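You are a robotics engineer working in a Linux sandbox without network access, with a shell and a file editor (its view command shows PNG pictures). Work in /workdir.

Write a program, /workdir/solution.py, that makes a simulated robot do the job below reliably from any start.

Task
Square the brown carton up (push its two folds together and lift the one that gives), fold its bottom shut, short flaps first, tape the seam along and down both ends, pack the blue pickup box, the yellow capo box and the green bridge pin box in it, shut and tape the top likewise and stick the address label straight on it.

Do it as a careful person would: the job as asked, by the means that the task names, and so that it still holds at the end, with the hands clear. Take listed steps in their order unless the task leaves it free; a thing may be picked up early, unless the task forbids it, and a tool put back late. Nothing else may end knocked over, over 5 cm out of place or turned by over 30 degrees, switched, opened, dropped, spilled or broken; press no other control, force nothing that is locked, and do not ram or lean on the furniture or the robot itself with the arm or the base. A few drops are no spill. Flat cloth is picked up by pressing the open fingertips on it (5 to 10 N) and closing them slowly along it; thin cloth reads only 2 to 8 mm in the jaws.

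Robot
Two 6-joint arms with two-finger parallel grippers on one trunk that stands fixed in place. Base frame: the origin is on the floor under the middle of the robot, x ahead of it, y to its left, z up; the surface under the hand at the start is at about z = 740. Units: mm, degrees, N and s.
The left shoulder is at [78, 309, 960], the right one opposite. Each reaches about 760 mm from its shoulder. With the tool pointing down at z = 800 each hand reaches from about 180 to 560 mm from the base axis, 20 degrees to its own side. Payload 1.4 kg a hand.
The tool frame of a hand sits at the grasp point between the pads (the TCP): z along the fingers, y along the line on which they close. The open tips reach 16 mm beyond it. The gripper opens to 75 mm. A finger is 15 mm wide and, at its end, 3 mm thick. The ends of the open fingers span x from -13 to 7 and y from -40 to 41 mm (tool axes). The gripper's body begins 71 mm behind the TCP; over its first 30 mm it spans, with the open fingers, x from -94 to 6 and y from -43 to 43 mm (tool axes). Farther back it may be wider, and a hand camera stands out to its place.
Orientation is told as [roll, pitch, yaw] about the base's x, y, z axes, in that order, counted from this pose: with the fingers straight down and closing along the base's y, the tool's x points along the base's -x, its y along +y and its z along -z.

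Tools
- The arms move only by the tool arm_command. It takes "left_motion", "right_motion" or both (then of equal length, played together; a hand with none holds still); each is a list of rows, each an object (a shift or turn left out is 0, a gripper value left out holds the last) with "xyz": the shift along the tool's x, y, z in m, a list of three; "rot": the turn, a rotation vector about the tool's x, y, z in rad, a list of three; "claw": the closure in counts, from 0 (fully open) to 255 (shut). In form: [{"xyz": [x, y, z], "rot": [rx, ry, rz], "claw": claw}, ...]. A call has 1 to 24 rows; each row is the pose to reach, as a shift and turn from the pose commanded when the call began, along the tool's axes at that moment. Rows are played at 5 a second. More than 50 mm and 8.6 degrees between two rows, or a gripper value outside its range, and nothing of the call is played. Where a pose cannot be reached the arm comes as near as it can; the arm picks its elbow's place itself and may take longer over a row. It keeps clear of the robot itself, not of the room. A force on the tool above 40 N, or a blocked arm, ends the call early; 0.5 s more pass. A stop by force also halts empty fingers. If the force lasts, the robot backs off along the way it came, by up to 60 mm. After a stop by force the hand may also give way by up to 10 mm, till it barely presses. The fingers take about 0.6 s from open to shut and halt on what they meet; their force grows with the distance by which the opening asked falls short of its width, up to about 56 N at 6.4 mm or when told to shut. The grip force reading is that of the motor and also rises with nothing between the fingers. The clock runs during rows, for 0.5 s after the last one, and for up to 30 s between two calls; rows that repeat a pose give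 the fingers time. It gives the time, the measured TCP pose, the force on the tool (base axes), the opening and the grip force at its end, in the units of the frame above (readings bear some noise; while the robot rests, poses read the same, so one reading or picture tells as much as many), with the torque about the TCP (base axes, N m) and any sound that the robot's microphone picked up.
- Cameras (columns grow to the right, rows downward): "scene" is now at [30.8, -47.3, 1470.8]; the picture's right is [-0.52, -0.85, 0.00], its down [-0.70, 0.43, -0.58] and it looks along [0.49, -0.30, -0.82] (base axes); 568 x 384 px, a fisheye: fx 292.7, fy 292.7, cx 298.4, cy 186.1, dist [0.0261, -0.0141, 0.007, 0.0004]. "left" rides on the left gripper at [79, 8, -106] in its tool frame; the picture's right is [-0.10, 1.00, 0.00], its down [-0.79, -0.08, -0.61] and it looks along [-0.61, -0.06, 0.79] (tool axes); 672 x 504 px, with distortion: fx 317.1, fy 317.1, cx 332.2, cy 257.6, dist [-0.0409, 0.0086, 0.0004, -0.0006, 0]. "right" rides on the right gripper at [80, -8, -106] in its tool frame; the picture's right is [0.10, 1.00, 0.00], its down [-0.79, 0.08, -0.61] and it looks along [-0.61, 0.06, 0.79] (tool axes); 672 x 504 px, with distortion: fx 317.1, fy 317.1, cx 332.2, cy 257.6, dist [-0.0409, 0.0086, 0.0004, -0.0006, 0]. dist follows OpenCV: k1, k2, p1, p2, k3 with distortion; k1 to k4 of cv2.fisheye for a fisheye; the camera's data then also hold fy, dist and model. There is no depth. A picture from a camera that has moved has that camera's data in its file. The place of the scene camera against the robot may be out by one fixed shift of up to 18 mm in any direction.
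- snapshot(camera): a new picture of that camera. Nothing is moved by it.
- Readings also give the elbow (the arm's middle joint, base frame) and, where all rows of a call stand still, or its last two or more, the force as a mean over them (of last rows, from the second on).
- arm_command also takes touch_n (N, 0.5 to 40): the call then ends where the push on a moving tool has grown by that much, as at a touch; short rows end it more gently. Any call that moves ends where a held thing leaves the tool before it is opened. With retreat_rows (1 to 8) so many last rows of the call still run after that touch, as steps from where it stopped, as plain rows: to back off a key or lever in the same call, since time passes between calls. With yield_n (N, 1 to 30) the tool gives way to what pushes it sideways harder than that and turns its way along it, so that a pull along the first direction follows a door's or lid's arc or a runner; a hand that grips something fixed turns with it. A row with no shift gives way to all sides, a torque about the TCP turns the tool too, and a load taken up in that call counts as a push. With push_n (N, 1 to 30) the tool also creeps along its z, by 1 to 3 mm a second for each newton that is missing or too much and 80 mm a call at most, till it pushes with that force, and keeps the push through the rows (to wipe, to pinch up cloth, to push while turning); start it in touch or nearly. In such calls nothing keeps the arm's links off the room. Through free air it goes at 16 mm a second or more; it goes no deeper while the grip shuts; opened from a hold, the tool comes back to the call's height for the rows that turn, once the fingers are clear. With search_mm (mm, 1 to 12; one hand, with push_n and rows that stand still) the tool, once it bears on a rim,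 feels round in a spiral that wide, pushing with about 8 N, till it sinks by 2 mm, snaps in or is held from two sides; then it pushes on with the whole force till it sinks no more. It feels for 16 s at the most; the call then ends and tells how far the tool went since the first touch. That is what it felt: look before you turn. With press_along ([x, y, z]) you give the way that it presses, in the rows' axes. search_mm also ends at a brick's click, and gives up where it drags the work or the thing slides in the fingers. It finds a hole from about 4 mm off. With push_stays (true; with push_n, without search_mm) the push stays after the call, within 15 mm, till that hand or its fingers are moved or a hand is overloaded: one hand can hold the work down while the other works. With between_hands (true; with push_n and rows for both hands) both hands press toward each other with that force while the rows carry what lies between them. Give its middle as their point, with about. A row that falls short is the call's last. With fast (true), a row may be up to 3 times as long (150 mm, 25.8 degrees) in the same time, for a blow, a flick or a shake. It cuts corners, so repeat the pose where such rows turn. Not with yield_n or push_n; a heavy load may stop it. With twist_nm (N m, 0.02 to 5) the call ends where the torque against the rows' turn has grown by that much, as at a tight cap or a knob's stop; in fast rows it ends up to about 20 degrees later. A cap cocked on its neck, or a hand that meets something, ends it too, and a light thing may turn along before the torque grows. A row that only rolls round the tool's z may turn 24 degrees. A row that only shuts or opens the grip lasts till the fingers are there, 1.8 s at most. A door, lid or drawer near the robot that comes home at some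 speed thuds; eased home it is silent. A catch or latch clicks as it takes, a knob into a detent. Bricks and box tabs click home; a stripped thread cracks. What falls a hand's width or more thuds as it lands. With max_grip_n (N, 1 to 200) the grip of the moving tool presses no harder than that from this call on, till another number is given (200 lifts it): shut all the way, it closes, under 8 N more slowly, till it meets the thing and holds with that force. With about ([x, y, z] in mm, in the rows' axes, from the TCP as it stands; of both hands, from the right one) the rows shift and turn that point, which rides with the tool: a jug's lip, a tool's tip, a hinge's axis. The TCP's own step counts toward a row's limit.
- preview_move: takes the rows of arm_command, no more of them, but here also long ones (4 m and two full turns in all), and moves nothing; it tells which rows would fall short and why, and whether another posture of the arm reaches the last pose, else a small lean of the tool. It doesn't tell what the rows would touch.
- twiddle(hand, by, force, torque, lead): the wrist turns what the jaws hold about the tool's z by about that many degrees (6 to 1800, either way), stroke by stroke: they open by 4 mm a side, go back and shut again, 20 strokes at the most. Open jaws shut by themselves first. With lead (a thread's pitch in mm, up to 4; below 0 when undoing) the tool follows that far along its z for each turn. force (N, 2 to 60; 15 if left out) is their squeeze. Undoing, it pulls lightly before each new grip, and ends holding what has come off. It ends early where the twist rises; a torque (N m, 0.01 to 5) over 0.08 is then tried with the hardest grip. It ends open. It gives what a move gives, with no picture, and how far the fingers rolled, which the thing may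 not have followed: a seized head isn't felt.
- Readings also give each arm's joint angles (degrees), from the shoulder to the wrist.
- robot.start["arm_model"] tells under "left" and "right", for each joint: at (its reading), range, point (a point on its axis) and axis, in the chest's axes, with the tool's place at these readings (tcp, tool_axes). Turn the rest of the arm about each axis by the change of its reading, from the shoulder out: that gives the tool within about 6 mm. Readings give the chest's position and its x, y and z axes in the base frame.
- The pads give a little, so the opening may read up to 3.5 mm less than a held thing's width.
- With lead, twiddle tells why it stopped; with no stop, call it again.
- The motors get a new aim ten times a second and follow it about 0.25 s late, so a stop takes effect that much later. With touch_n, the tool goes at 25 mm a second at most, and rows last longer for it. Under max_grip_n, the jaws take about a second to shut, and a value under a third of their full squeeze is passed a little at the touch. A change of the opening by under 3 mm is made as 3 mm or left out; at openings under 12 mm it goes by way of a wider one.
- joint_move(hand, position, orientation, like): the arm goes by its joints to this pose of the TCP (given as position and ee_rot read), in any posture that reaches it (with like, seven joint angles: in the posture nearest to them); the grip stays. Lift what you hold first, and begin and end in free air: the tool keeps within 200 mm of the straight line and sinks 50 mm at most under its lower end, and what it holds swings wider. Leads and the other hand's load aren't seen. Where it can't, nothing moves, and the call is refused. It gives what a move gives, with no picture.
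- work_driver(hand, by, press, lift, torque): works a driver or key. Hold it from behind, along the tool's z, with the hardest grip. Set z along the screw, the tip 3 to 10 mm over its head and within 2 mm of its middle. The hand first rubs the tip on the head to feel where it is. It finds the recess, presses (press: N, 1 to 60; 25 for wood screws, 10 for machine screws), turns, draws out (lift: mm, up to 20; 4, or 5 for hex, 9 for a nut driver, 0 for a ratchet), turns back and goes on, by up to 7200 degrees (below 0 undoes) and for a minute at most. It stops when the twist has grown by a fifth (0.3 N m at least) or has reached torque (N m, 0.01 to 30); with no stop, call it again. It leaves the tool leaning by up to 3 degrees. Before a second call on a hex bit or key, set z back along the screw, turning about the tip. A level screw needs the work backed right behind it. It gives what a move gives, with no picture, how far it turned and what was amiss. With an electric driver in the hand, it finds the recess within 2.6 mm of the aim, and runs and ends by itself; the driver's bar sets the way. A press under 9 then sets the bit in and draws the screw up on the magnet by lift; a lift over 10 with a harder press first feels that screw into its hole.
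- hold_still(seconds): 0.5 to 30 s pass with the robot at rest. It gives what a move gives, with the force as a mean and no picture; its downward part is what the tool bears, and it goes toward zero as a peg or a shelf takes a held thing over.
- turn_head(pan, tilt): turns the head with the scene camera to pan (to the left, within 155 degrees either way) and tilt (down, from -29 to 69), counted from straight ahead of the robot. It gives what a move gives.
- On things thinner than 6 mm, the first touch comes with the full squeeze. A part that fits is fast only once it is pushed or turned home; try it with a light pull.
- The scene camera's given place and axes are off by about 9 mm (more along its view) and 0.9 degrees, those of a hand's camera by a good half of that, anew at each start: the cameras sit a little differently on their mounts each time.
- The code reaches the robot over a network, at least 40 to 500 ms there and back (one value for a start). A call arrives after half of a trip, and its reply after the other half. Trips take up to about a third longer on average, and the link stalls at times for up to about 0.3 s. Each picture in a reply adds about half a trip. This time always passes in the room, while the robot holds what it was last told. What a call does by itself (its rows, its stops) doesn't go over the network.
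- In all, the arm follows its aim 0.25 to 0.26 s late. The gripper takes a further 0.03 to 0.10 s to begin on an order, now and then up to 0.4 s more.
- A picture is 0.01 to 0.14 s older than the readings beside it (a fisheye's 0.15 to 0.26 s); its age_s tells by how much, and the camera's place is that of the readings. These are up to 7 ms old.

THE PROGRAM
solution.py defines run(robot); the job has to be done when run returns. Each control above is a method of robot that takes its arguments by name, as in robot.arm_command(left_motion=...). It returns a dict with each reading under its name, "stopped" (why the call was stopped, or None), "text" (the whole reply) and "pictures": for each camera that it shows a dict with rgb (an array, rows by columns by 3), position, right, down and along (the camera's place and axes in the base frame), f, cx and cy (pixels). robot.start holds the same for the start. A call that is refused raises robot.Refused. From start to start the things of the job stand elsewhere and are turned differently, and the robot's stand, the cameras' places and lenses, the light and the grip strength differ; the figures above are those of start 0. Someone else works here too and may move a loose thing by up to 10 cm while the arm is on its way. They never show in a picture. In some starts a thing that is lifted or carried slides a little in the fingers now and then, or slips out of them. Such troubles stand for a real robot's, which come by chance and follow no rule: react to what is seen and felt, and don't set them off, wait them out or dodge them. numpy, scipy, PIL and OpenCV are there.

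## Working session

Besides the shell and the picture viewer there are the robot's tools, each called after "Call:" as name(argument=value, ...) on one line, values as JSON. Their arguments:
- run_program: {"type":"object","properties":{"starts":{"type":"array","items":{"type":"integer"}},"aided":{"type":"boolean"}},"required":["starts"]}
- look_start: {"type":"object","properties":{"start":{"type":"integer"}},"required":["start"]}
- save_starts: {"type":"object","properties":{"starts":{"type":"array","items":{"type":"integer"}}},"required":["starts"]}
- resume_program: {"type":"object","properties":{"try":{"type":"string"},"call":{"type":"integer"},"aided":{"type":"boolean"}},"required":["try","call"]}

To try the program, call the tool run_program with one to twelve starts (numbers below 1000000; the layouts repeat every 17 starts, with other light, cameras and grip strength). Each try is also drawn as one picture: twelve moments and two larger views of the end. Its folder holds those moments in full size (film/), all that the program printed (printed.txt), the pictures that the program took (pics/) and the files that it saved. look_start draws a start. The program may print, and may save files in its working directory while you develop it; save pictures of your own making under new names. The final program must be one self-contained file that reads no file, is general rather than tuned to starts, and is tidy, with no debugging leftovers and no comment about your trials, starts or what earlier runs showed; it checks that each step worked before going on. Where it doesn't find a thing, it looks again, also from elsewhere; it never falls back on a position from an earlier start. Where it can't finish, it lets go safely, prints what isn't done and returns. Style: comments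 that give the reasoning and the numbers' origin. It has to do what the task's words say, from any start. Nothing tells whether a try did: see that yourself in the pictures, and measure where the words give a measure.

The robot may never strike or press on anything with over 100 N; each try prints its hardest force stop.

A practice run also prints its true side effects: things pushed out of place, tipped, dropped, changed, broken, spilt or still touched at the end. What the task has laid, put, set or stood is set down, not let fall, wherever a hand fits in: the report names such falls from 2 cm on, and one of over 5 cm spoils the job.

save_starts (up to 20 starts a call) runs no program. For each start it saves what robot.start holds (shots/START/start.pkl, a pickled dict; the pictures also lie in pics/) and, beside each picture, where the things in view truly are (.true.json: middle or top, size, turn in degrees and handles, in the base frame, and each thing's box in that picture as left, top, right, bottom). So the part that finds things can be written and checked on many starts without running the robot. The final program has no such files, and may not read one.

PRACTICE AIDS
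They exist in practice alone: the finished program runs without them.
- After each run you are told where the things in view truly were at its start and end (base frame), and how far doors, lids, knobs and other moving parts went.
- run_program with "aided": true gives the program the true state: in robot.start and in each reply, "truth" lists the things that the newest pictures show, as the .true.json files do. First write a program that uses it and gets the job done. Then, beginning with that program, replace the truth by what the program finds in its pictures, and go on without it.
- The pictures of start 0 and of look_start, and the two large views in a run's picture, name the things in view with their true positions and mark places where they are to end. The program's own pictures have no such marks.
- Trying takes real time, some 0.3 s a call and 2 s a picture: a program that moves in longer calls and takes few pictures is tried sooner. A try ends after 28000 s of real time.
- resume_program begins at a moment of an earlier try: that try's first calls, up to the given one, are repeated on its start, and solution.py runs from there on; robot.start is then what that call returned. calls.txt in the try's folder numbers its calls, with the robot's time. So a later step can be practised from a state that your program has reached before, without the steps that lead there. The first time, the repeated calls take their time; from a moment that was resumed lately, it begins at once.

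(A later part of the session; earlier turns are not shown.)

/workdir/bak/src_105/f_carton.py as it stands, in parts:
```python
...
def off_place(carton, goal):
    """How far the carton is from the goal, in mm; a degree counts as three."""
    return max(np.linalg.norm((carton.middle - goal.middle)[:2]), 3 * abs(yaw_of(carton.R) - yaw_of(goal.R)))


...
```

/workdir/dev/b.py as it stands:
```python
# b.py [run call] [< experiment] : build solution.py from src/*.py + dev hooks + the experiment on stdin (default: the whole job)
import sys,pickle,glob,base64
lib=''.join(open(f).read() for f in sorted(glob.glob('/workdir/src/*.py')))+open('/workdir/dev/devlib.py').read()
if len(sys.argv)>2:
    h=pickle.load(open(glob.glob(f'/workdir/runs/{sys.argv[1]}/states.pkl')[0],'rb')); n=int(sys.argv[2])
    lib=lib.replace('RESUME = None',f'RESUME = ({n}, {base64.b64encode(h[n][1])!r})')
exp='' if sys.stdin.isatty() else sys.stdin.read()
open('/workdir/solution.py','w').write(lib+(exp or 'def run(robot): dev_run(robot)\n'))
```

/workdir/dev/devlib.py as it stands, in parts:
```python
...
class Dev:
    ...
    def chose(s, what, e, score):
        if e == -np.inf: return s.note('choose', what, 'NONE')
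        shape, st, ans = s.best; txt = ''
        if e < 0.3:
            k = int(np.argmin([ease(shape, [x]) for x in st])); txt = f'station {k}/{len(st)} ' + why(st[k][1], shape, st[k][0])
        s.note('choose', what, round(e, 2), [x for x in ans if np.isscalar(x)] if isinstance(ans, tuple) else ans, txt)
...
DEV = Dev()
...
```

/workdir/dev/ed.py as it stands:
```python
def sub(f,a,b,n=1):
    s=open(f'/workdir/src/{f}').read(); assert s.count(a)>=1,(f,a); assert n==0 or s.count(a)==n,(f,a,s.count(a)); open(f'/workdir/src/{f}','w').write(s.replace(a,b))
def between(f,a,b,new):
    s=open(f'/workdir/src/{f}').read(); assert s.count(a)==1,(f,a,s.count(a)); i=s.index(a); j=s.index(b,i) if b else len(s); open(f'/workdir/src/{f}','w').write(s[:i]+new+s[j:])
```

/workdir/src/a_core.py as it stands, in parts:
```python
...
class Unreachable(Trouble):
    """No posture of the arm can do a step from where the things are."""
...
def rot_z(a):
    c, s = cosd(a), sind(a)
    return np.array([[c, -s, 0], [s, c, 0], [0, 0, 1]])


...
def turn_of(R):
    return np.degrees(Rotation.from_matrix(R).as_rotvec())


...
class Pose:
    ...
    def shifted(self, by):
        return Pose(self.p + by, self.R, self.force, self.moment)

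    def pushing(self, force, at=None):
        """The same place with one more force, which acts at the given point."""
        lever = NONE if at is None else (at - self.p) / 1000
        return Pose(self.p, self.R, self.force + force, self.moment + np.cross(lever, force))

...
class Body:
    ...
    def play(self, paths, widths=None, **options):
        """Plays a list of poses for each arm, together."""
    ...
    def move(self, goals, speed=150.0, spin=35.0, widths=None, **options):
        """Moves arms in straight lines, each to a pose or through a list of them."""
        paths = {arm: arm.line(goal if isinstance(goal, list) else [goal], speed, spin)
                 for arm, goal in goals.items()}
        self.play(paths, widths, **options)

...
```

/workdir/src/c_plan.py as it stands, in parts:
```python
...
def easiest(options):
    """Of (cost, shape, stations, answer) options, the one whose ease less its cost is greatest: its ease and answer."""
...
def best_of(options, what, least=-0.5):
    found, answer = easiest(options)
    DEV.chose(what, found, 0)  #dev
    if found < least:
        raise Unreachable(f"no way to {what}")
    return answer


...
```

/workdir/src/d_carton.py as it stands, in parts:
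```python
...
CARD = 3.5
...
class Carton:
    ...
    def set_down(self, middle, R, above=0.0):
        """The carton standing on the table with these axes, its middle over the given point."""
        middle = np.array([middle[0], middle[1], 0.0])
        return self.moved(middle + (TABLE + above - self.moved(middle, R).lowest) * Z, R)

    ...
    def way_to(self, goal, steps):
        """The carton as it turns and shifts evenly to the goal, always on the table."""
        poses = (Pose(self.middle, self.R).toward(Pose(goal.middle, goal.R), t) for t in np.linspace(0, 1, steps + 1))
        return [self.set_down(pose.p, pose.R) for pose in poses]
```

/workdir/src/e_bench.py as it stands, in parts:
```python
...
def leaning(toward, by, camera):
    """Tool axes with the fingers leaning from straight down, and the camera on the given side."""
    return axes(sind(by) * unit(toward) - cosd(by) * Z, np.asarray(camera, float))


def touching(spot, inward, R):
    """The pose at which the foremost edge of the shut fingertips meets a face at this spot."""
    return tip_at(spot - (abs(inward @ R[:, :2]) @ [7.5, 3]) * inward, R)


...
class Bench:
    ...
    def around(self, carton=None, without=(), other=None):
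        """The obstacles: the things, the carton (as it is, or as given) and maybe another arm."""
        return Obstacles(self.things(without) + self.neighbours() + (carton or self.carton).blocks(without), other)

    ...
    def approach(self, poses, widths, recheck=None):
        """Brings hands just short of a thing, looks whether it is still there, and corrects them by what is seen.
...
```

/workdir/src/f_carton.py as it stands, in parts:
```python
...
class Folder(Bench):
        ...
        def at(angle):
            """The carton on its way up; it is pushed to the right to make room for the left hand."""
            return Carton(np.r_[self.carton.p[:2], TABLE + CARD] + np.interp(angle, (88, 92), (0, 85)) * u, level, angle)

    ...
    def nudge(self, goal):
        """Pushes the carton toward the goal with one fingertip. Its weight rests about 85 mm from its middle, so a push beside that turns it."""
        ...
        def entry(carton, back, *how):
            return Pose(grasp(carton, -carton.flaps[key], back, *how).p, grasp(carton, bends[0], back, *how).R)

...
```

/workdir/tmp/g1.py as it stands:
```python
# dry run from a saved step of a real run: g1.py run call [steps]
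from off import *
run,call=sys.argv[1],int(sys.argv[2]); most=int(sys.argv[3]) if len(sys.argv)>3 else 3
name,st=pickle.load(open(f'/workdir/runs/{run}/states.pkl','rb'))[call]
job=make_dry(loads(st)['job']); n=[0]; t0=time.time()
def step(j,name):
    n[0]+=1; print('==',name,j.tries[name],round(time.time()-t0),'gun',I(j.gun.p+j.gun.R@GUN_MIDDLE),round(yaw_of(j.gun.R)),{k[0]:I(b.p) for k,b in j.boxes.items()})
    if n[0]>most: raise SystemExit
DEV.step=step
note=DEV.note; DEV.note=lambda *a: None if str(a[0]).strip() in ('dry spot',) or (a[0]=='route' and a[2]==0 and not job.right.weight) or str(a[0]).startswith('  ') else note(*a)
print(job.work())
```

```bash
cd /workdir && export OMP_NUM_THREADS=1 OPENBLAS_NUM_THREADS=1 && python3 - <<'EOF'
exec(open('dev/ed.py').read())
between('f_carton.py', "    def slide(self, goal):", "        self.approach(lambda: {arm: press(arm, self.carton, 15, *how) for arm, how in hows.items()}, dict.fromkeys(hows, 0))\n        self.expected = goal = self.carton.set_down(goal.middle, goal.R)\n        way = self.carton.way_to(goal, 8",
'''    def sliding(self, goal):
        """The ease of a slide to the goal, and a function that gives a hand's pose at a gap from the carton."""
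        sense, way = np.sign(turn_of(goal.R @ self.carton.R.T)[2]), self.carton.way_to(goal, 12)
        near = [(carton, self.around(carton)) for carton in way[::2]]

        def press(arm, carton, gap, lean, aside, follow, spin):
            wall = carton.wall(arm.name)
            spot = wall.at(z=-CARD / 2) + wall.R[:, :2] @ (-np.round(wall.R[2, :2]) * (wall.half[:2] - 32))
            spot = spot + 32 * sense * arm.side * np.cross(Z, carton.R[:, 0])       # off the middle, to turn it
            u = rot_z(aside) @ (follow * carton.R[:, 0] + (1 - follow) * way[6].R[:, 0])
            return touching(spot, wall.R[:, 2], leaning(-arm.side * u, lean, np.cross(u, Z)) @ rot_z(spin)).shifted(-gap * wall.R[:, 2])

        eases, hows = {}, {}
        for arm in self.body.arms:
            shape = self.shape(arm, 0)
            eases[arm], hows[arm] = easiest([
                (abs(how[0] - 32) / 60 + abs(how[1]) / 100 + (1 - how[2]) / 10 + abs(how[3]) / 200, shape,
                 [(press(arm, carton, 15, *how), around) for carton, around in (near[-1], near[0])] +
                 [(press(arm, carton, 0, *how), around) for carton, around in near[::-1]], how)
                for how in itertools.product((26, 32, 40, 50, 62), range(-45, 61, 15), (1, 0.5, 0), (0, 45, -45))])
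            DEV.chose('slide the carton', eases[arm], 0)  #dev
        return min(eases.values()), lambda arm, carton, gap: press(arm, carton, gap, *hows[arm])

    def slide(self, goal, least=-0.5):
        """Moves the carton over the table between the fingertips, low down, where they don't skew it."""
        body, (found, press) = self.body, self.sliding(goal)
        if found < least:
            raise Unreachable("no way to slide the carton")
''')
between('f_carton.py', "        self.approach(lambda: {arm: press(arm, self.carton, 15, *how) for arm, how in hows.items()}, dict.fromkeys(hows, 0))\n        self.expected = goal = self.carton.set_down(goal.middle, goal.R)\n        way = self.carton.way_to(goal, 8", "    def nudge(",
'''        self.approach(lambda: {arm: press(arm, self.carton, 15) for arm in body.arms}, dict.fromkeys(body.arms, 0))
        self.expected = goal = self.carton.set_down(goal.middle, goal.R)
        way = self.carton.way_to(goal, 8 + int(off_place(self.carton, goal) / 12))
        body.move({arm: press(arm, way[0], -5) for arm in body.arms}, speed=30)
        body.play({arm: [press(arm, carton, -5).pushing(1.5 * self.weight * carton.wall(arm.name).R[:, 2])
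                         for carton in way[:1] * 2 + way + way[-1:]] for arm in body.arms})
        body.move({arm: press(arm, goal, 15) for arm in body.arms}, speed=40)

''')
between('f_carton.py', '''        while True:
            first, *how = best_of(options, "stand the carton up")''', "        self.approach(lambda: {arm: entry(self.carton, 1, *how)}, {arm: 40})",
'''        first, hardships = None, {self.carton: 0}       # of the slides; reckoned only for places that come out best
        while first not in hardships:
            if first:
                hardships[first] = max(0, 0.2 - self.sliding(first)[0])
            first, *how = best_of([(cost + hardships.get(rest[-1][0], 0), *rest) for cost, *rest in options], "stand the carton up")
        if first is not self.carton:
            return self.slide(first, -1)
''')
EOF
python3 dev/b.py < /dev/null; (timeout 300 dev/py tmp/dry.py 9 > tmp/a.txt 2>&1 & timeout 300 dev/py tmp/g1.py 118_start145 101 2 > tmp/b.txt 2>&1; wait); cat tmp/a.txt; grep "^==\|^choose\|TROUBLE\|hold lean" tmp/dry9.txt | cut -c1-170 | grep -B3 "== turn\|== fold the right b\|TROUB" | head -40; cut -c1-170 tmp/b.txt | tail -9; wc -l tmp/b.txt
```

```text
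9 None 112 4137
== square the carton up #1 (5 s) [292 -270 748] y-92 r0 sq3 
choose push the left fold 0.85 [0, 43] 
choose push the right fold 0.72 [0, 28] 
== turn the carton from 0 to 270 degrees #1 (6 s) [291 -287 818] y-92 r0 sq85 
--
choose stand the carton up 1.0 [30, -40] 
choose slide the carton 0.5 [50, 45, 0, 45] 
choose slide the carton 0.98 [40, 0, 1, 0] 
== turn the carton from 0 to 270 degrees #2 (29 s) [397 -189 818] y-115 r0 sq85 
choose stand the carton up 1.0 [30, -20] 
== fold the right bottom flap #1 (33 s) [393 -169 865] y-88 r270 sq85 
--
== tape the bottom #1 (45 s) [357 -264 865] y-63 r270 sq89 
choose brace 1.0 [50, 58, 62, -40, -45]
hold lean 38 13.0
== turn the carton from 270 to 90 degrees #1 (50 s) [357 -264 865] y-63 r270 sq89 
choose turn the carton 0.96 [50, 15, 0] 
choose turn the carton 1.0 [40, -40, 0] 
== turn the carton from 180 to 90 degrees #1 (51 s) [393 -225 818] y-75 r180 sq89 
--
choose stand the carton up 1.0 [30, -40] 
choose slide the carton 0.3 [50, 30, 0, 45] 
choose slide the carton 0.97 [32, 0, 1, 0] 
== turn the carton from 180 to 90 degrees #2 (56 s) [397 -210 818] y-115 r180 sq89 
choose slide the carton 1.0 [50, 0, 0.5, 0] 
choose stand the carton up 1.0 [30, -20] 
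choose slide the carton -0.63 [40, 45, 0, 45] station 2/9 room 61 q[38 52 81 6 76 31] gap -7 to 19 [444 -91 818] by [-6 -33 -82 14]
choose slide the carton 0.95 [40, 0, 1, 0] 
dry gun spot (array([-0.,  0., -0.]), np.float64(0.0)) 0.0
== turn the carton from 0 to 270 degrees 2 31 gun [419 -582 769] 19 {'b': '[206 -4 759]', 'y': '[290 119 756]', 'g': '[386 63 754]'}
choose stand the carton up 1.0 [30, -20] 
dry gun spot (array([-0.,  0., -0.]), np.float64(0.0)) 0.0
== fold the right bottom flap 1 34 gun [419 -582 769] 19 {'b': '[206 -4 759]', 'y': '[290 119 756]', 'g': '[386 63 754]'}
64 tmp/b.txt
```

```bash
cd /workdir && cp -r src bak/src_119 && python3 dev/b.py < /dev/null
```

```text
(no output)
```

Call:
run_program(starts=[162,160,154,163,161,157,152,151], aided=true)

```text
start 162: the program ran to its end; ended at 1863 s after 1061 calls; force stops 0; side effects: none; picture: runs/119_start162/film.png
truly, at the start (base frame, mm): blue pickup box middle [211.0, -10.0, 758.0], turned 137.0 degrees; brown carton inside top [254.0, -196.0, 818.0], turned -92.0 degrees; yellow capo box middle [297.0, 115.0, 754.0], turned -56.0 degrees; green bridge pin box middle [393.0, 60.0, 753.0], turned -94.0 degrees; address label middle [541.0, 80.0, 815.0], turned -86.0 degrees; new potentiometer middle [313.0, 367.0, 758.0], turned -90.0 degrees; chrome dome knob middle [260.0, 360.0, 749.0], turned -90.0 degrees; brown carton back wall middle [294.0, -347.0, 751.0], turned to 178.0 degrees (shut 90.0, open 0.0); brown carton back top flap middle [383.0, -349.0, 751.0], turned to 0.0 degrees (shut 90.0, open 0.0); knurled brass nut middle [206.0, 350.0, 756.0], turned -90.0 degrees; bare single coil middle [372.0, 345.0, 749.0], turned -90.0 degrees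; new potentiometer middle [313.0, 299.0, 758.0], turned -90.0 degrees; chrome dome knob middle [260.0, 300.0, 749.0], turned -90.0 degrees; knurled brass nut middle [206.0, 300.0, 756.0], turned -90.0 degrees; brown carton front top flap middle [388.0, -199.0, 742.0], turned to 0.0 degrees (shut 90.0, open 0.0); brown carton back bottom flap middle [206.0, -344.0, 751.0], turned to 0.0 degrees (shut 90.0, open 0.0)
truly, at the end (base frame, mm): brown carton middle [465.0, -192.0, 792.0], turned -62.0 degrees; address label middle [401.0, -230.0, 845.0], turned -153.0 degrees; brown carton back top flap middle [366.0, -253.0, 843.0], turned to 90.1 degrees (shut 90.0, open 0.0); brown carton right top flap middle [432.0, -297.0, 839.0], turned to 90.0 degrees (shut 90.0, open 0.0); brown carton back wall middle [333.0, -271.0, 792.0], turned to 92.6 degrees (shut 90.0, open 0.0); brown carton front top flap middle [431.0, -210.0, 843.0], turned to 90.2 degrees (shut 90.0, open 0.0); brown carton left top flap middle [365.0, -166.0, 838.0], turned to 91.5 degrees (shut 90.0, open 0.0); brown carton right wall middle [452.0, -330.0, 792.0], turned to 87.4 degrees (shut 90.0, open 0.0); brown carton left wall middle [346.0, -133.0, 792.0], turned to 87.4 degrees (shut 90.0, open 0.0); new potentiometer middle [313.0, 231.0, 758.0], turned -90.0 degrees; chrome dome knob middle [260.0, 240.0, 749.0], turned -90.0 degrees; cream coil cover middle [372.0, 230.0, 749.0], turned -90.0 degrees; knurled brass nut middle [206.0, 250.0, 756.0], turned -90.0 degrees; cream coil cover middle [430.0, 230.0, 749.0], turned -90.0 degrees; new potentiometer middle [313.0, 299.0, 758.0], turned -90.0 degrees; chrome dome knob middle [260.0, 300.0, 749.0], turned -90.0 degrees
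truly, parts that move: brown carton back wall turns from 90 (shut) to 0 (open) degrees: 178 at the start, 45 to 178 on the way, 92.6 at the end; brown carton back top flap turns from 90 (shut) to 0 (open) degrees: 0 at the start, 0 to 90.4 on the way, 90.1 at the end; brown carton front top flap turns from 90 (shut) to 0 (open) degrees: 0 at the start, -10.4 to 90.3 on the way, 90.2 at the end; brown carton back bottom flap turns from 90 (shut) to 0 (open) degrees: 0 at the start, -13.1 to 90.3 on the way, 90 at the end; brown carton left wall turns from 90 (shut) to 0 (open) degrees: 2 at the start, 2 to 135 on the way, 87.4 at the end; brown carton left top flap turns from 90 (shut) to 0 (open) degrees: 0 at the start, 0 to 166.5 on the way, 91.5 at the end; brown carton left bottom flap turns from 90 (shut) to 0 (open) degrees: 0 at the start, 0 to 164.2 on the way, 89.7 at the end; brown carton front bottom flap turns from 90 (shut) to 0 (open) degrees: 0 at the start, -2.2 to 90.3 on the way, 89.9 at the end
the right hand has no proper hold of the blue pickup box; letting go and looking again
stopped in row 4 (right hand): the held thing left the tool; the commanded pose is now the measured one; letting go and looking again
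no way to hold a long flap; letting go and looking again
END None

start 160: the program ran to its end; ended at 1959 s after 1055 calls; force stops 0; side effects: none; picture: runs/119_start160/film.png
truly, at the start (base frame, mm): brown carton middle [533.0, -175.0, 742.0], turned -90.0 degrees; blue pickup box middle [392.0, 131.0, 758.0], turned -91.0 degrees; brown carton inside top [488.0, -175.0, 818.0], turned -90.0 degrees; yellow capo box middle [533.0, 129.0, 754.0], turned 176.0 degrees; green bridge pin box middle [631.0, 43.0, 753.0], turned 80.0 degrees; address label middle [728.0, 50.0, 815.0], turned -90.0 degrees; brown carton front bottom flap middle [444.0, -175.0, 742.0], turned to 0.0 degrees (shut 90.0, open 0.0); brown carton left bottom flap middle [448.0, -140.0, 748.0], turned to 0.0 degrees (shut 90.0, open 0.0); brown carton back bottom flap middle [444.0, -325.0, 751.0], turned to 0.0 degrees (shut 90.0, open 0.0); knurled brass nut middle [406.0, 250.0, 756.0], turned -90.0 degrees; chrome dome knob middle [460.0, 240.0, 749.0], turned -90.0 degrees; knurled brass nut middle [406.0, 300.0, 756.0], turned -90.0 degrees; brown carton left wall middle [533.0, -140.0, 748.0], turned to 2.0 degrees (shut 90.0, open 0.0); nut rail middle [406.0, 300.0, 747.0], turned -90.0 degrees; brown carton back wall middle [533.0, -325.0, 751.0], turned to 178.0 degrees (shut 90.0, open 0.0); new potentiometer middle [513.0, 231.0, 758.0], turned -90.0 degrees
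truly, at the end (base frame, mm): brown carton middle [538.0, -125.0, 792.0], turned -48.0 degrees; address label middle [483.0, -178.0, 845.0], turned -139.0 degrees; brown carton back top flap middle [455.0, -205.0, 843.0], turned to 90.1 degrees (shut 90.0, open 0.0); brown carton back wall middle [426.0, -231.0, 792.0], turned to 92.0 degrees (shut 90.0, open 0.0); brown carton right top flap middle [530.0, -233.0, 839.0], turned to 89.9 degrees (shut 90.0, open 0.0); brown carton left top flap middle [434.0, -122.0, 837.0], turned to 92.7 degrees (shut 90.0, open 0.0); knurled brass nut middle [406.0, 250.0, 756.0], turned -90.0 degrees; brown carton front top flap middle [509.0, -150.0, 843.0], turned to 90.2 degrees (shut 90.0, open 0.0); brown carton back bottom flap middle [455.0, -205.0, 742.0], turned to 90.0 degrees (shut 90.0, open 0.0); brown carton left wall middle [408.0, -94.0, 792.0], turned to 88.0 degrees (shut 90.0, open 0.0); knurled brass nut middle [406.0, 300.0, 756.0], turned -90.0 degrees; brown carton right wall middle [556.0, -261.0, 792.0], turned to 88.0 degrees (shut 90.0, open 0.0); chrome dome knob middle [460.0, 240.0, 749.0], turned -90.0 degrees; nut rail middle [406.0, 300.0, 747.0], turned -90.0 degrees; knurled brass nut middle [406.0, 350.0, 756.0], turned -90.0 degrees; chrome dome knob middle [460.0, 300.0, 749.0], turned -90.0 degrees
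truly, parts that move: brown carton front bottom flap turns from 90 (shut) to 0 (open) degrees: 0 at the start, -2.8 to 90.4 on the way, 89.9 at the end; brown carton left bottom flap turns from 90 (shut) to 0 (open) degrees: 0 at the start, 0 to 164.9 on the way, 89.7 at the end; brown carton back bottom flap turns from 90 (shut) to 0 (open) degrees: 0 at the start, -12.7 to 90.3 on the way, 90 at the end; brown carton left wall turns from 90 (shut) to 0 (open) degrees: 2 at the start, 2 to 135 on the way, 88 at the end; brown carton back wall turns from 90 (shut) to 0 (open) degrees: 178 at the start, 45 to 178 on the way, 92 at the end; brown carton left top flap turns from 90 (shut) to 0 (open) degrees: 0 at the start, 0 to 166.3 on the way, 92.7 at the end; brown carton front top flap turns from 90 (shut) to 0 (open) degrees: 0 at the start, -11 to 90.4 on the way, 90.2 at the end; brown carton right bottom flap turns from 90 (shut) to 0 (open) degrees: -0 at the start, -0 to 164.3 on the way, 89.7 at the end
the blue pickup box is not where it was; letting go and looking again
stopped in row 1 (left hand): the held thing left the tool; the commanded pose is now the measured one; letting go and looking again
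END None

start 154: the program ran to its end; ended at 1731 s after 966 calls; force stops 0; side effects: none; picture: runs/119_start154/film.png
truly, at the start (base frame, mm): blue pickup box middle [223.0, 50.0, 758.0], turned -92.0 degrees; brown carton inside top [325.0, -210.0, 818.0], turned -93.0 degrees; yellow capo box middle [308.0, 50.0, 754.0], turned -89.0 degrees; green bridge pin box middle [411.0, 80.0, 753.0], turned -6.0 degrees; address label middle [528.0, 50.0, 815.0], turned -90.0 degrees; new potentiometer middle [313.0, 367.0, 758.0], turned -90.0 degrees; brown carton left wall middle [372.0, -177.0, 748.0], turned to 2.0 degrees (shut 90.0, open 0.0); chrome dome knob middle [260.0, 360.0, 749.0], turned -90.0 degrees; brown carton front bottom flap middle [281.0, -207.0, 742.0], turned to 0.0 degrees (shut 90.0, open 0.0); brown carton left bottom flap middle [287.0, -172.0, 748.0], turned to 0.0 degrees (shut 90.0, open 0.0); knurled brass nut middle [206.0, 350.0, 756.0], turned -90.0 degrees; brown carton back wall middle [361.0, -362.0, 751.0], turned to 178.0 degrees (shut 90.0, open 0.0); bare single coil middle [372.0, 345.0, 749.0], turned -90.0 degrees; new potentiometer middle [313.0, 299.0, 758.0], turned -90.0 degrees; chrome dome knob middle [260.0, 300.0, 749.0], turned -90.0 degrees; brown carton back bottom flap middle [272.0, -357.0, 751.0], turned to 0.0 degrees (shut 90.0, open 0.0)
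truly, at the end (base frame, mm): brown carton middle [481.0, -168.0, 792.0], turned -56.0 degrees; address label middle [419.0, -217.0, 845.0], turned -146.0 degrees; brown carton back top flap middle [389.0, -239.0, 843.0], turned to 90.1 degrees (shut 90.0, open 0.0); brown carton back wall middle [358.0, -261.0, 792.0], turned to 92.6 degrees (shut 90.0, open 0.0); brown carton right top flap middle [460.0, -276.0, 839.0], turned to 89.8 degrees (shut 90.0, open 0.0); brown carton left top flap middle [379.0, -153.0, 838.0], turned to 91.7 degrees (shut 90.0, open 0.0); brown carton front top flap middle [449.0, -190.0, 843.0], turned to 90.1 degrees (shut 90.0, open 0.0); brown carton right wall middle [483.0, -307.0, 792.0], turned to 87.4 degrees (shut 90.0, open 0.0); brown carton back bottom flap middle [389.0, -239.0, 742.0], turned to 90.0 degrees (shut 90.0, open 0.0); new potentiometer middle [313.0, 231.0, 758.0], turned -90.0 degrees; chrome dome knob middle [260.0, 240.0, 749.0], turned -90.0 degrees; red tape gun middle [356.0, -559.0, 769.0], turned 2.0 degrees; knurled brass nut middle [206.0, 250.0, 756.0], turned -90.0 degrees; cream coil cover middle [372.0, 230.0, 749.0], turned -90.0 degrees; brown carton left wall middle [356.0, -122.0, 792.0], turned to 87.4 degrees (shut 90.0, open 0.0); cream coil cover middle [430.0, 230.0, 749.0], turned -90.0 degrees
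truly, parts that move: brown carton left wall turns from 90 (shut) to 0 (open) degrees: 2 at the start, 2 to 135 on the way, 87.4 at the end; brown carton front bottom flap turns from 90 (shut) to 0 (open) degrees: 0 at the start, -3.2 to 90.3 on the way, 89.9 at the end; brown carton left bottom flap turns from 90 (shut) to 0 (open) degrees: 0 at the start, 0 to 166.3 on the way, 89.7 at the end; brown carton back wall turns from 90 (shut) to 0 (open) degrees: 178 at the start, 45 to 178 on the way, 92.6 at the end; brown carton back bottom flap turns from 90 (shut) to 0 (open) degrees: 0 at the start, -13.9 to 90.3 on the way, 90 at the end; brown carton left top flap turns from 90 (shut) to 0 (open) degrees: 0 at the start, 0 to 166.4 on the way, 91.7 at the end; brown carton front top flap turns from 90 (shut) to 0 (open) degrees: 0 at the start, -9.4 to 90.3 on the way, 90.1 at the end; brown carton back top flap turns from 90 (shut) to 0 (open) degrees: 0 at the start, 0 to 90.4 on the way, 90.1 at the end
END None

start 163: the program ran to its end; ended at 1701 s after 1006 calls; force stops 0; side effects: none; picture: runs/119_start163/film.png
truly, at the start (base frame, mm): brown carton middle [533.0, -158.0, 742.0], turned -113.0 degrees; blue pickup box middle [406.0, 75.0, 758.0], turned -62.0 degrees; brown carton inside top [492.0, -140.0, 818.0], turned -113.0 degrees; yellow capo box middle [536.0, 53.0, 754.0], turned 124.0 degrees; green bridge pin box middle [639.0, 43.0, 753.0], turned 71.0 degrees; address label middle [728.0, 29.0, 815.0], turned -95.0 degrees; brown carton back bottom flap middle [393.0, -261.0, 751.0], turned to 0.0 degrees (shut 90.0, open 0.0); brown carton right bottom flap middle [383.0, -295.0, 744.0], turned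 to -0.0 degrees (shut 90.0, open 0.0); knurled brass nut middle [406.0, 200.0, 756.0], turned -90.0 degrees; brown carton back wall middle [475.0, -296.0, 751.0], turned to 178.0 degrees (shut 90.0, open 0.0); brown carton front bottom flap middle [451.0, -123.0, 742.0], turned to 0.0 degrees (shut 90.0, open 0.0); knurled brass nut middle [406.0, 250.0, 756.0], turned -90.0 degrees; chrome dome knob middle [460.0, 190.0, 749.0], turned -90.0 degrees; nut rail middle [406.0, 250.0, 747.0], turned -90.0 degrees; brown carton left bottom flap middle [469.0, -92.0, 748.0], turned to 0.0 degrees (shut 90.0, open 0.0); chrome dome knob middle [460.0, 250.0, 749.0], turned -90.0 degrees
truly, at the end (base frame, mm): brown carton middle [522.0, -133.0, 792.0], turned -51.0 degrees; address label middle [468.0, -189.0, 845.0], turned -141.0 degrees; brown carton back top flap middle [438.0, -212.0, 843.0], turned to 90.1 degrees (shut 90.0, open 0.0); brown carton back wall middle [408.0, -236.0, 792.0], turned to 92.6 degrees (shut 90.0, open 0.0); brown carton right top flap middle [511.0, -242.0, 838.0], turned to 92.1 degrees (shut 90.0, open 0.0); brown carton left top flap middle [420.0, -127.0, 838.0], turned to 91.8 degrees (shut 90.0, open 0.0); brown carton front top flap middle [493.0, -157.0, 843.0], turned to 90.2 degrees (shut 90.0, open 0.0); knurled brass nut middle [406.0, 200.0, 756.0], turned -90.0 degrees; brown carton right wall middle [536.0, -271.0, 792.0], turned to 87.4 degrees (shut 90.0, open 0.0); knurled brass nut middle [406.0, 250.0, 756.0], turned -90.0 degrees; brown carton back bottom flap middle [438.0, -211.0, 742.0], turned to 90.0 degrees (shut 90.0, open 0.0); nut rail middle [406.0, 250.0, 747.0], turned -90.0 degrees; chrome dome knob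 middle [460.0, 190.0, 749.0], turned -90.0 degrees; brown carton left wall middle [394.0, -98.0, 792.0], turned to 87.4 degrees (shut 90.0, open 0.0); knurled brass nut middle [406.0, 300.0, 756.0], turned -90.0 degrees; chrome dome knob middle [460.0, 250.0, 749.0], turned -90.0 degrees
truly, parts that move: brown carton back bottom flap turns from 90 (shut) to 0 (open) degrees: 0 at the start, -14.6 to 90.3 on the way, 90 at the end; brown carton right bottom flap turns from 90 (shut) to 0 (open) degrees: -0 at the start, -0 to 163.9 on the way, 89.7 at the end; brown carton back wall turns from 90 (shut) to 0 (open) degrees: 178 at the start, 45 to 178 on the way, 92.6 at the end; brown carton front bottom flap turns from 90 (shut) to 0 (open) degrees: 0 at the start, -2.2 to 90.3 on the way, 89.9 at the end; brown carton left bottom flap turns from 90 (shut) to 0 (open) degrees: 0 at the start, 0 to 164.6 on the way, 89.7 at the end; brown carton left wall turns from 90 (shut) to 0 (open) degrees: 2 at the start, 2 to 135 on the way, 87.4 at the end; brown carton back top flap turns from 90 (shut) to 0 (open) degrees: 0 at the start, -1.1 to 90.4 on the way, 90.1 at the end; brown carton front top flap turns from 90 (shut) to 0 (open) degrees: 0 at the start, -10.9 to 90.3 on the way, 90.2 at the end
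stopped in row 21 (left hand): the arm was blocked; the commanded pose is now the measured one; letting go and looking again
END None

start 161: the program ran to its end; ended at 1888 s after 1028 calls; force stops 0; side effects: none; picture: runs/119_start161/film.png
truly, at the start (base frame, mm): blue pickup box middle [277.0, -5.0, 758.0], turned -31.0 degrees; brown carton inside top [279.0, -251.0, 818.0], turned -78.0 degrees; yellow capo box middle [439.0, 60.0, 754.0], turned 36.0 degrees; green bridge pin box middle [404.0, -56.0, 753.0], turned -5.0 degrees; address label middle [569.0, 25.0, 815.0], turned -92.0 degrees; new potentiometer middle [313.0, 317.0, 758.0], turned -90.0 degrees; chrome dome knob middle [260.0, 310.0, 749.0], turned -90.0 degrees; brown carton back bottom flap middle [266.0, -407.0, 751.0], turned to 0.0 degrees (shut 90.0, open 0.0); brown carton front bottom flap middle [236.0, -260.0, 742.0], turned to 0.0 degrees (shut 90.0, open 0.0); brown carton back wall middle [353.0, -389.0, 751.0], turned to 178.0 degrees (shut 90.0, open 0.0); bare single coil middle [372.0, 295.0, 749.0], turned -90.0 degrees; brown carton left bottom flap middle [232.0, -225.0, 748.0], turned to 0.0 degrees (shut 90.0, open 0.0); knurled brass nut middle [206.0, 300.0, 756.0], turned -90.0 degrees; brown carton left wall middle [316.0, -208.0, 748.0], turned to 2.0 degrees (shut 90.0, open 0.0); new potentiometer middle [313.0, 249.0, 758.0], turned -90.0 degrees; chrome dome knob middle [260.0, 250.0, 749.0], turned -90.0 degrees
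truly, at the end (base frame, mm): brown carton middle [472.0, -199.0, 792.0], turned -62.0 degrees; address label middle [404.0, -240.0, 845.0], turned -153.0 degrees; brown carton back top flap middle [374.0, -259.0, 843.0], turned to 90.1 degrees (shut 90.0, open 0.0); brown carton right top flap middle [440.0, -304.0, 839.0], turned to 89.8 degrees (shut 90.0, open 0.0); brown carton back wall middle [340.0, -277.0, 792.0], turned to 92.6 degrees (shut 90.0, open 0.0); brown carton front top flap middle [439.0, -217.0, 843.0], turned to 90.1 degrees (shut 90.0, open 0.0); brown carton left top flap middle [373.0, -172.0, 837.0], turned to 93.3 degrees (shut 90.0, open 0.0); brown carton right wall middle [459.0, -337.0, 792.0], turned to 87.4 degrees (shut 90.0, open 0.0); new potentiometer middle [313.0, 181.0, 758.0], turned -90.0 degrees; chrome dome knob middle [260.0, 190.0, 749.0], turned -90.0 degrees; brown carton left wall middle [353.0, -140.0, 792.0], turned to 87.4 degrees (shut 90.0, open 0.0); cream coil cover middle [372.0, 180.0, 749.0], turned -90.0 degrees; knurled brass nut middle [206.0, 200.0, 756.0], turned -90.0 degrees; new potentiometer middle [313.0, 249.0, 758.0], turned -90.0 degrees; chrome dome knob middle [260.0, 250.0, 749.0], turned -90.0 degrees; knurled brass nut middle [206.0, 250.0, 756.0], turned -90.0 degrees
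truly, parts that move: brown carton back bottom flap turns from 90 (shut) to 0 (open) degrees: 0 at the start, -13.5 to 90.3 on the way, 90 at the end; brown carton front bottom flap turns from 90 (shut) to 0 (open) degrees: 0 at the start, -2.9 to 90.4 on the way, 89.9 at the end; brown carton back wall turns from 90 (shut) to 0 (open) degrees: 178 at the start, 45 to 178 on the way, 92.6 at the end; brown carton left bottom flap turns from 90 (shut) to 0 (open) degrees: 0 at the start, 0 to 167.3 on the way, 89.7 at the end; brown carton left wall turns from 90 (shut) to 0 (open) degrees: 2 at the start, 2 to 135 on the way, 87.4 at the end; brown carton left top flap turns from 90 (shut) to 0 (open) degrees: 0 at the start, 0 to 165.8 on the way, 93.3 at the end; brown carton front top flap turns from 90 (shut) to 0 (open) degrees: 0 at the start, -9.2 to 90.2 on the way, 90.1 at the end; brown carton back top flap turns from 90 (shut) to 0 (open) degrees: 0 at the start, 0 to 90.4 on the way, 90.1 at the end
stopped in row 17 (right hand): the held thing left the tool; the commanded pose is now the measured one; letting go and looking again
END None

start 157: the program ran to its end; ended at 1925 s after 928 calls; force stops 0; side effects: none; picture: runs/119_start157/film.png
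truly, at the start (base frame, mm): brown carton middle [376.0, -22.0, 742.0], turned -88.0 degrees; blue pickup box middle [379.0, 268.0, 758.0], turned -40.0 degrees; brown carton inside top [332.0, -23.0, 818.0], turned -88.0 degrees; yellow capo box middle [353.0, 152.0, 754.0], turned -171.0 degrees; green bridge pin box middle [542.0, 133.0, 753.0], turned -126.0 degrees; address label middle [647.0, 232.0, 815.0], turned -104.0 degrees; brown carton left bottom flap middle [291.0, 11.0, 748.0], turned to 0.0 degrees (shut 90.0, open 0.0); brown carton front bottom flap middle [288.0, -25.0, 742.0], turned to 0.0 degrees (shut 90.0, open 0.0); brown carton left wall middle [375.0, 13.0, 748.0], turned to 2.0 degrees (shut 90.0, open 0.0); brown carton back bottom flap middle [292.0, -174.0, 751.0], turned to 0.0 degrees (shut 90.0, open 0.0); brown carton back wall middle [381.0, -172.0, 751.0], turned to 178.0 degrees (shut 90.0, open 0.0); brown carton left top flap middle [460.0, 15.0, 748.0], turned to 0.0 degrees (shut 90.0, open 0.0); brown carton front top flap middle [465.0, -20.0, 742.0], turned to 0.0 degrees (shut 90.0, open 0.0); brown carton back top flap middle [469.0, -169.0, 751.0], turned to 0.0 degrees (shut 90.0, open 0.0); knurled brass nut middle [306.0, 400.0, 756.0], turned -90.0 degrees; chrome dome knob middle [360.0, 390.0, 749.0], turned -90.0 degrees
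truly, at the end (base frame, mm): brown carton middle [452.0, -226.0, 793.0], turned -90.0 degrees; green bridge pin box middle [389.0, -232.0, 788.0], turned 90.0 degrees; address label middle [647.0, 232.0, 815.0], turned -104.0 degrees; brown carton back top flap middle [299.0, -234.0, 881.0], turned to 0.5 degrees (shut 90.0, open 0.0); brown carton right top flap middle [374.0, -304.0, 842.0], turned to 86.4 degrees (shut 90.0, open 0.0); brown carton front top flap middle [454.0, -226.0, 881.0], turned to -2.8 degrees (shut 90.0, open 0.0); brown carton right wall middle [376.0, -342.0, 793.0], turned to 87.5 degrees (shut 90.0, open 0.0); brown carton back wall middle [298.0, -234.0, 792.0], turned to 92.5 degrees (shut 90.0, open 0.0); brown carton left top flap middle [376.0, -156.0, 838.0], turned to 91.4 degrees (shut 90.0, open 0.0); brown carton right bottom flap middle [374.0, -303.0, 746.0], turned to 89.7 degrees (shut 90.0, open 0.0); brown carton left wall middle [374.0, -118.0, 793.0], turned to 87.5 degrees (shut 90.0, open 0.0); bass side tuner middle [331.0, -600.0, 766.0], turned -90.0 degrees; red tape gun middle [513.0, -394.0, 769.0], turned 42.0 degrees; brown carton left bottom flap middle [376.0, -156.0, 746.0], turned to 89.7 degrees (shut 90.0, open 0.0); bass side tuner middle [331.0, -655.0, 766.0], turned -90.0 degrees; knurled brass nut middle [306.0, 400.0, 756.0], turned -90.0 degrees
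truly, parts that move: brown carton left bottom flap turns from 90 (shut) to 0 (open) degrees: 0 at the start, 0 to 164.4 on the way, 89.7 at the end; brown carton front bottom flap turns from 90 (shut) to 0 (open) degrees: 0 at the start, -2.9 to 90.3 on the way, 89.9 at the end; brown carton left wall turns from 90 (shut) to 0 (open) degrees: 2 at the start, 2 to 135 on the way, 87.5 at the end; brown carton back bottom flap turns from 90 (shut) to 0 (open) degrees: 0 at the start, -15.5 to 90.2 on the way, 89.9 at the end; brown carton back wall turns from 90 (shut) to 0 (open) degrees: 178 at the start, 45 to 178 on the way, 92.5 at the end; brown carton left top flap turns from 90 (shut) to 0 (open) degrees: 0 at the start, 0 to 166.2 on the way, 91.4 at the end; brown carton front top flap turns from 90 (shut) to 0 (open) degrees: 0 at the start, -10.8 to 4.8 on the way, -2.8 at the end; brown carton back top flap turns from 90 (shut) to 0 (open) degrees: 0 at the start, 0 to 3.8 on the way, 0.5 at the end
no way to hold a long flap; letting go and looking again
an arm fell short; letting go and looking again
no way to hold a long flap; letting go and looking again
an arm fell short; letting go and looking again
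no way to hold a long flap; letting go and looking again
an arm fell short; letting go and looking again
no way to hold a long flap; letting go and looking again
an arm fell short; letting go and looking again
no way to hold a long flap; letting go and looking again
an arm fell short; letting go and looking again
no way to hold a long flap; letting go and looking again
END place the carton to fold the front top flap

start 152: the program ran to its end; ended at 1832 s after 1081 calls; force stops 0; side effects: none; picture: runs/119_start152/film.png
truly, at the start (base frame, mm): brown carton middle [455.0, -85.0, 742.0], turned -79.0 degrees; blue pickup box middle [288.0, 241.0, 758.0], turned 101.0 degrees; brown carton inside top [411.0, -94.0, 818.0], turned -79.0 degrees; yellow capo box middle [369.0, 109.0, 754.0], turned 133.0 degrees; green bridge pin box middle [414.0, 231.0, 753.0], turned -61.0 degrees; address label middle [660.0, 143.0, 815.0], turned -98.0 degrees; brown carton left bottom flap middle [365.0, -67.0, 748.0], turned to 0.0 degrees (shut 90.0, open 0.0); knurled brass nut middle [306.0, 350.0, 756.0], turned -90.0 degrees; brown carton front bottom flap middle [368.0, -102.0, 742.0], turned to 0.0 degrees (shut 90.0, open 0.0); chrome dome knob middle [360.0, 340.0, 749.0], turned -90.0 degrees; new potentiometer middle [413.0, 331.0, 758.0], turned -90.0 degrees; brown carton left wall middle [448.0, -51.0, 748.0], turned to 2.0 degrees (shut 90.0, open 0.0); brown carton back bottom flap middle [396.0, -249.0, 751.0], turned to 0.0 degrees (shut 90.0, open 0.0); cream coil cover middle [472.0, 330.0, 749.0], turned -90.0 degrees; knurled brass nut middle [306.0, 400.0, 756.0], turned -90.0 degrees; nut rail middle [306.0, 400.0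, 747.0], turned -90.0 degrees
truly, at the end (base frame, mm): brown carton middle [518.0, -181.0, 792.0], turned -105.0 degrees; address label middle [441.0, -167.0, 845.0], turned 164.0 degrees; brown carton right top flap middle [423.0, -235.0, 839.0], turned to 89.9 degrees (shut 90.0, open 0.0); brown carton right wall middle [414.0, -273.0, 792.0], turned to 87.5 degrees (shut 90.0, open 0.0); brown carton back top flap middle [405.0, -158.0, 843.0], turned to 90.0 degrees (shut 90.0, open 0.0); brown carton front top flap middle [481.0, -171.0, 843.0], turned to 90.2 degrees (shut 90.0, open 0.0); brown carton back wall middle [368.0, -148.0, 792.0], turned to 92.5 degrees (shut 90.0, open 0.0); red tape gun middle [453.0, -418.0, 769.0], turned 8.0 degrees; brown carton left top flap middle [463.0, -94.0, 838.0], turned to 91.9 degrees (shut 90.0, open 0.0); brown carton left wall middle [472.0, -56.0, 792.0], turned to 87.5 degrees (shut 90.0, open 0.0); knurled brass nut middle [306.0, 350.0, 756.0], turned -90.0 degrees; chrome dome knob middle [360.0, 340.0, 749.0], turned -90.0 degrees; new potentiometer middle [413.0, 331.0, 758.0], turned -90.0 degrees; bass side tuner middle [332.0, -650.0, 766.0], turned -90.0 degrees; treble side tuner middle [405.0, -650.0, 766.0], turned -90.0 degrees; knurled brass nut middle [306.0, 400.0, 756.0], turned -90.0 degrees
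truly, parts that move: brown carton left bottom flap turns from 90 (shut) to 0 (open) degrees: 0 at the start, 0 to 164.6 on the way, 89.7 at the end; brown carton front bottom flap turns from 90 (shut) to 0 (open) degrees: 0 at the start, -2 to 90.3 on the way, 90 at the end; brown carton left wall turns from 90 (shut) to 0 (open) degrees: 2 at the start, 2 to 135 on the way, 87.5 at the end; brown carton back bottom flap turns from 90 (shut) to 0 (open) degrees: 0 at the start, -14.3 to 90.3 on the way, 90 at the end; brown carton left top flap turns from 90 (shut) to 0 (open) degrees: 0 at the start, 0 to 166.5 on the way, 91.9 at the end; brown carton front top flap turns from 90 (shut) to 0 (open) degrees: 0 at the start, -9.6 to 90.4 on the way, 90.2 at the end; brown carton back wall turns from 90 (shut) to 0 (open) degrees: 178 at the start, 45 to 178 on the way, 92.5 at the end; brown carton right bottom flap turns from 90 (shut) to 0 (open) degrees: -0 at the start, -0 to 164 on the way, 89.7 at the end
no way to pack the yellow capo box; letting go and looking again
no way to pack the yellow capo box; letting go and looking again
no way to pack the yellow capo box; letting go and looking again
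END None

start 151: the program ran to its end; ended at 1634 s after 956 calls; force stops 0; side effects: none; picture: runs/119_start151/film.png
truly, at the start (base frame, mm): brown carton middle [468.0, -122.0, 742.0], turned -87.0 degrees; blue pickup box middle [350.0, 36.0, 758.0], turned -111.0 degrees; brown carton inside top [424.0, -124.0, 818.0], turned -87.0 degrees; yellow capo box middle [468.0, 64.0, 754.0], turned 122.0 degrees; green bridge pin box middle [558.0, 87.0, 753.0], turned -106.0 degrees; address label middle [715.0, 46.0, 815.0], turned -61.0 degrees; knurled brass nut middle [356.0, 250.0, 756.0], turned -90.0 degrees; brown carton front bottom flap middle [379.0, -126.0, 742.0], turned to 0.0 degrees (shut 90.0, open 0.0); brown carton left bottom flap middle [382.0, -91.0, 748.0], turned to 0.0 degrees (shut 90.0, open 0.0); chrome dome knob middle [410.0, 240.0, 749.0], turned -90.0 degrees; brown carton back bottom flap middle [386.0, -276.0, 751.0], turned to 0.0 degrees (shut 90.0, open 0.0); knurled brass nut middle [356.0, 300.0, 756.0], turned -90.0 degrees; nut rail middle [356.0, 300.0, 747.0], turned -90.0 degrees; new potentiometer middle [463.0, 231.0, 758.0], turned -90.0 degrees; chrome dome knob middle [410.0, 300.0, 749.0], turned -90.0 degrees; brown carton left wall middle [466.0, -87.0, 748.0], turned to 2.0 degrees (shut 90.0, open 0.0)
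truly, at the end (base frame, mm): brown carton middle [494.0, -170.0, 792.0], turned -55.0 degrees; address label middle [435.0, -217.0, 846.0], turned -144.0 degrees; brown carton back top flap middle [404.0, -242.0, 843.0], turned to 90.1 degrees (shut 90.0, open 0.0); brown carton back wall middle [373.0, -264.0, 792.0], turned to 92.6 degrees (shut 90.0, open 0.0); brown carton right top flap middle [475.0, -278.0, 839.0], turned to 89.9 degrees (shut 90.0, open 0.0); brown carton left top flap middle [392.0, -156.0, 838.0], turned to 91.8 degrees (shut 90.0, open 0.0); brown carton front top flap middle [463.0, -192.0, 843.0], turned to 90.2 degrees (shut 90.0, open 0.0); brown carton right wall middle [498.0, -308.0, 792.0], turned to 87.4 degrees (shut 90.0, open 0.0); brown carton back bottom flap middle [404.0, -242.0, 742.0], turned to 90.0 degrees (shut 90.0, open 0.0); knurled brass nut middle [356.0, 250.0, 756.0], turned -90.0 degrees; brown carton left wall middle [368.0, -126.0, 792.0], turned to 87.4 degrees (shut 90.0, open 0.0); chrome dome knob middle [410.0, 240.0, 749.0], turned -90.0 degrees; knurled brass nut middle [356.0, 300.0, 756.0], turned -90.0 degrees; nut rail middle [356.0, 300.0, 747.0], turned -90.0 degrees; new potentiometer middle [463.0, 231.0, 758.0], turned -90.0 degrees; chrome dome knob middle [410.0, 300.0, 749.0], turned -90.0 degrees
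truly, parts that move: brown carton front bottom flap turns from 90 (shut) to 0 (open) degrees: 0 at the start, -1.8 to 90.3 on the way, 89.9 at the end; brown carton left bottom flap turns from 90 (shut) to 0 (open) degrees: 0 at the start, 0 to 166.9 on the way, 89.7 at the end; brown carton back bottom flap turns from 90 (shut) to 0 (open) degrees: 0 at the start, -14.9 to 90.3 on the way, 90 at the end; brown carton left wall turns from 90 (shut) to 0 (open) degrees: 2 at the start, 2 to 135 on the way, 87.4 at the end; brown carton left top flap turns from 90 (shut) to 0 (open) degrees: 0 at the start, 0 to 166.3 on the way, 91.8 at the end; brown carton front top flap turns from 90 (shut) to 0 (open) degrees: 0 at the start, -9.7 to 90.3 on the way, 90.2 at the end; brown carton back wall turns from 90 (shut) to 0 (open) degrees: 178 at the start, 45 to 178 on the way, 92.6 at the end; brown carton back top flap turns from 90 (shut) to 0 (open) degrees: 0 at the start, 0 to 90.4 on the way, 90.1 at the end
the carton does not open; letting go and looking again
END None
```

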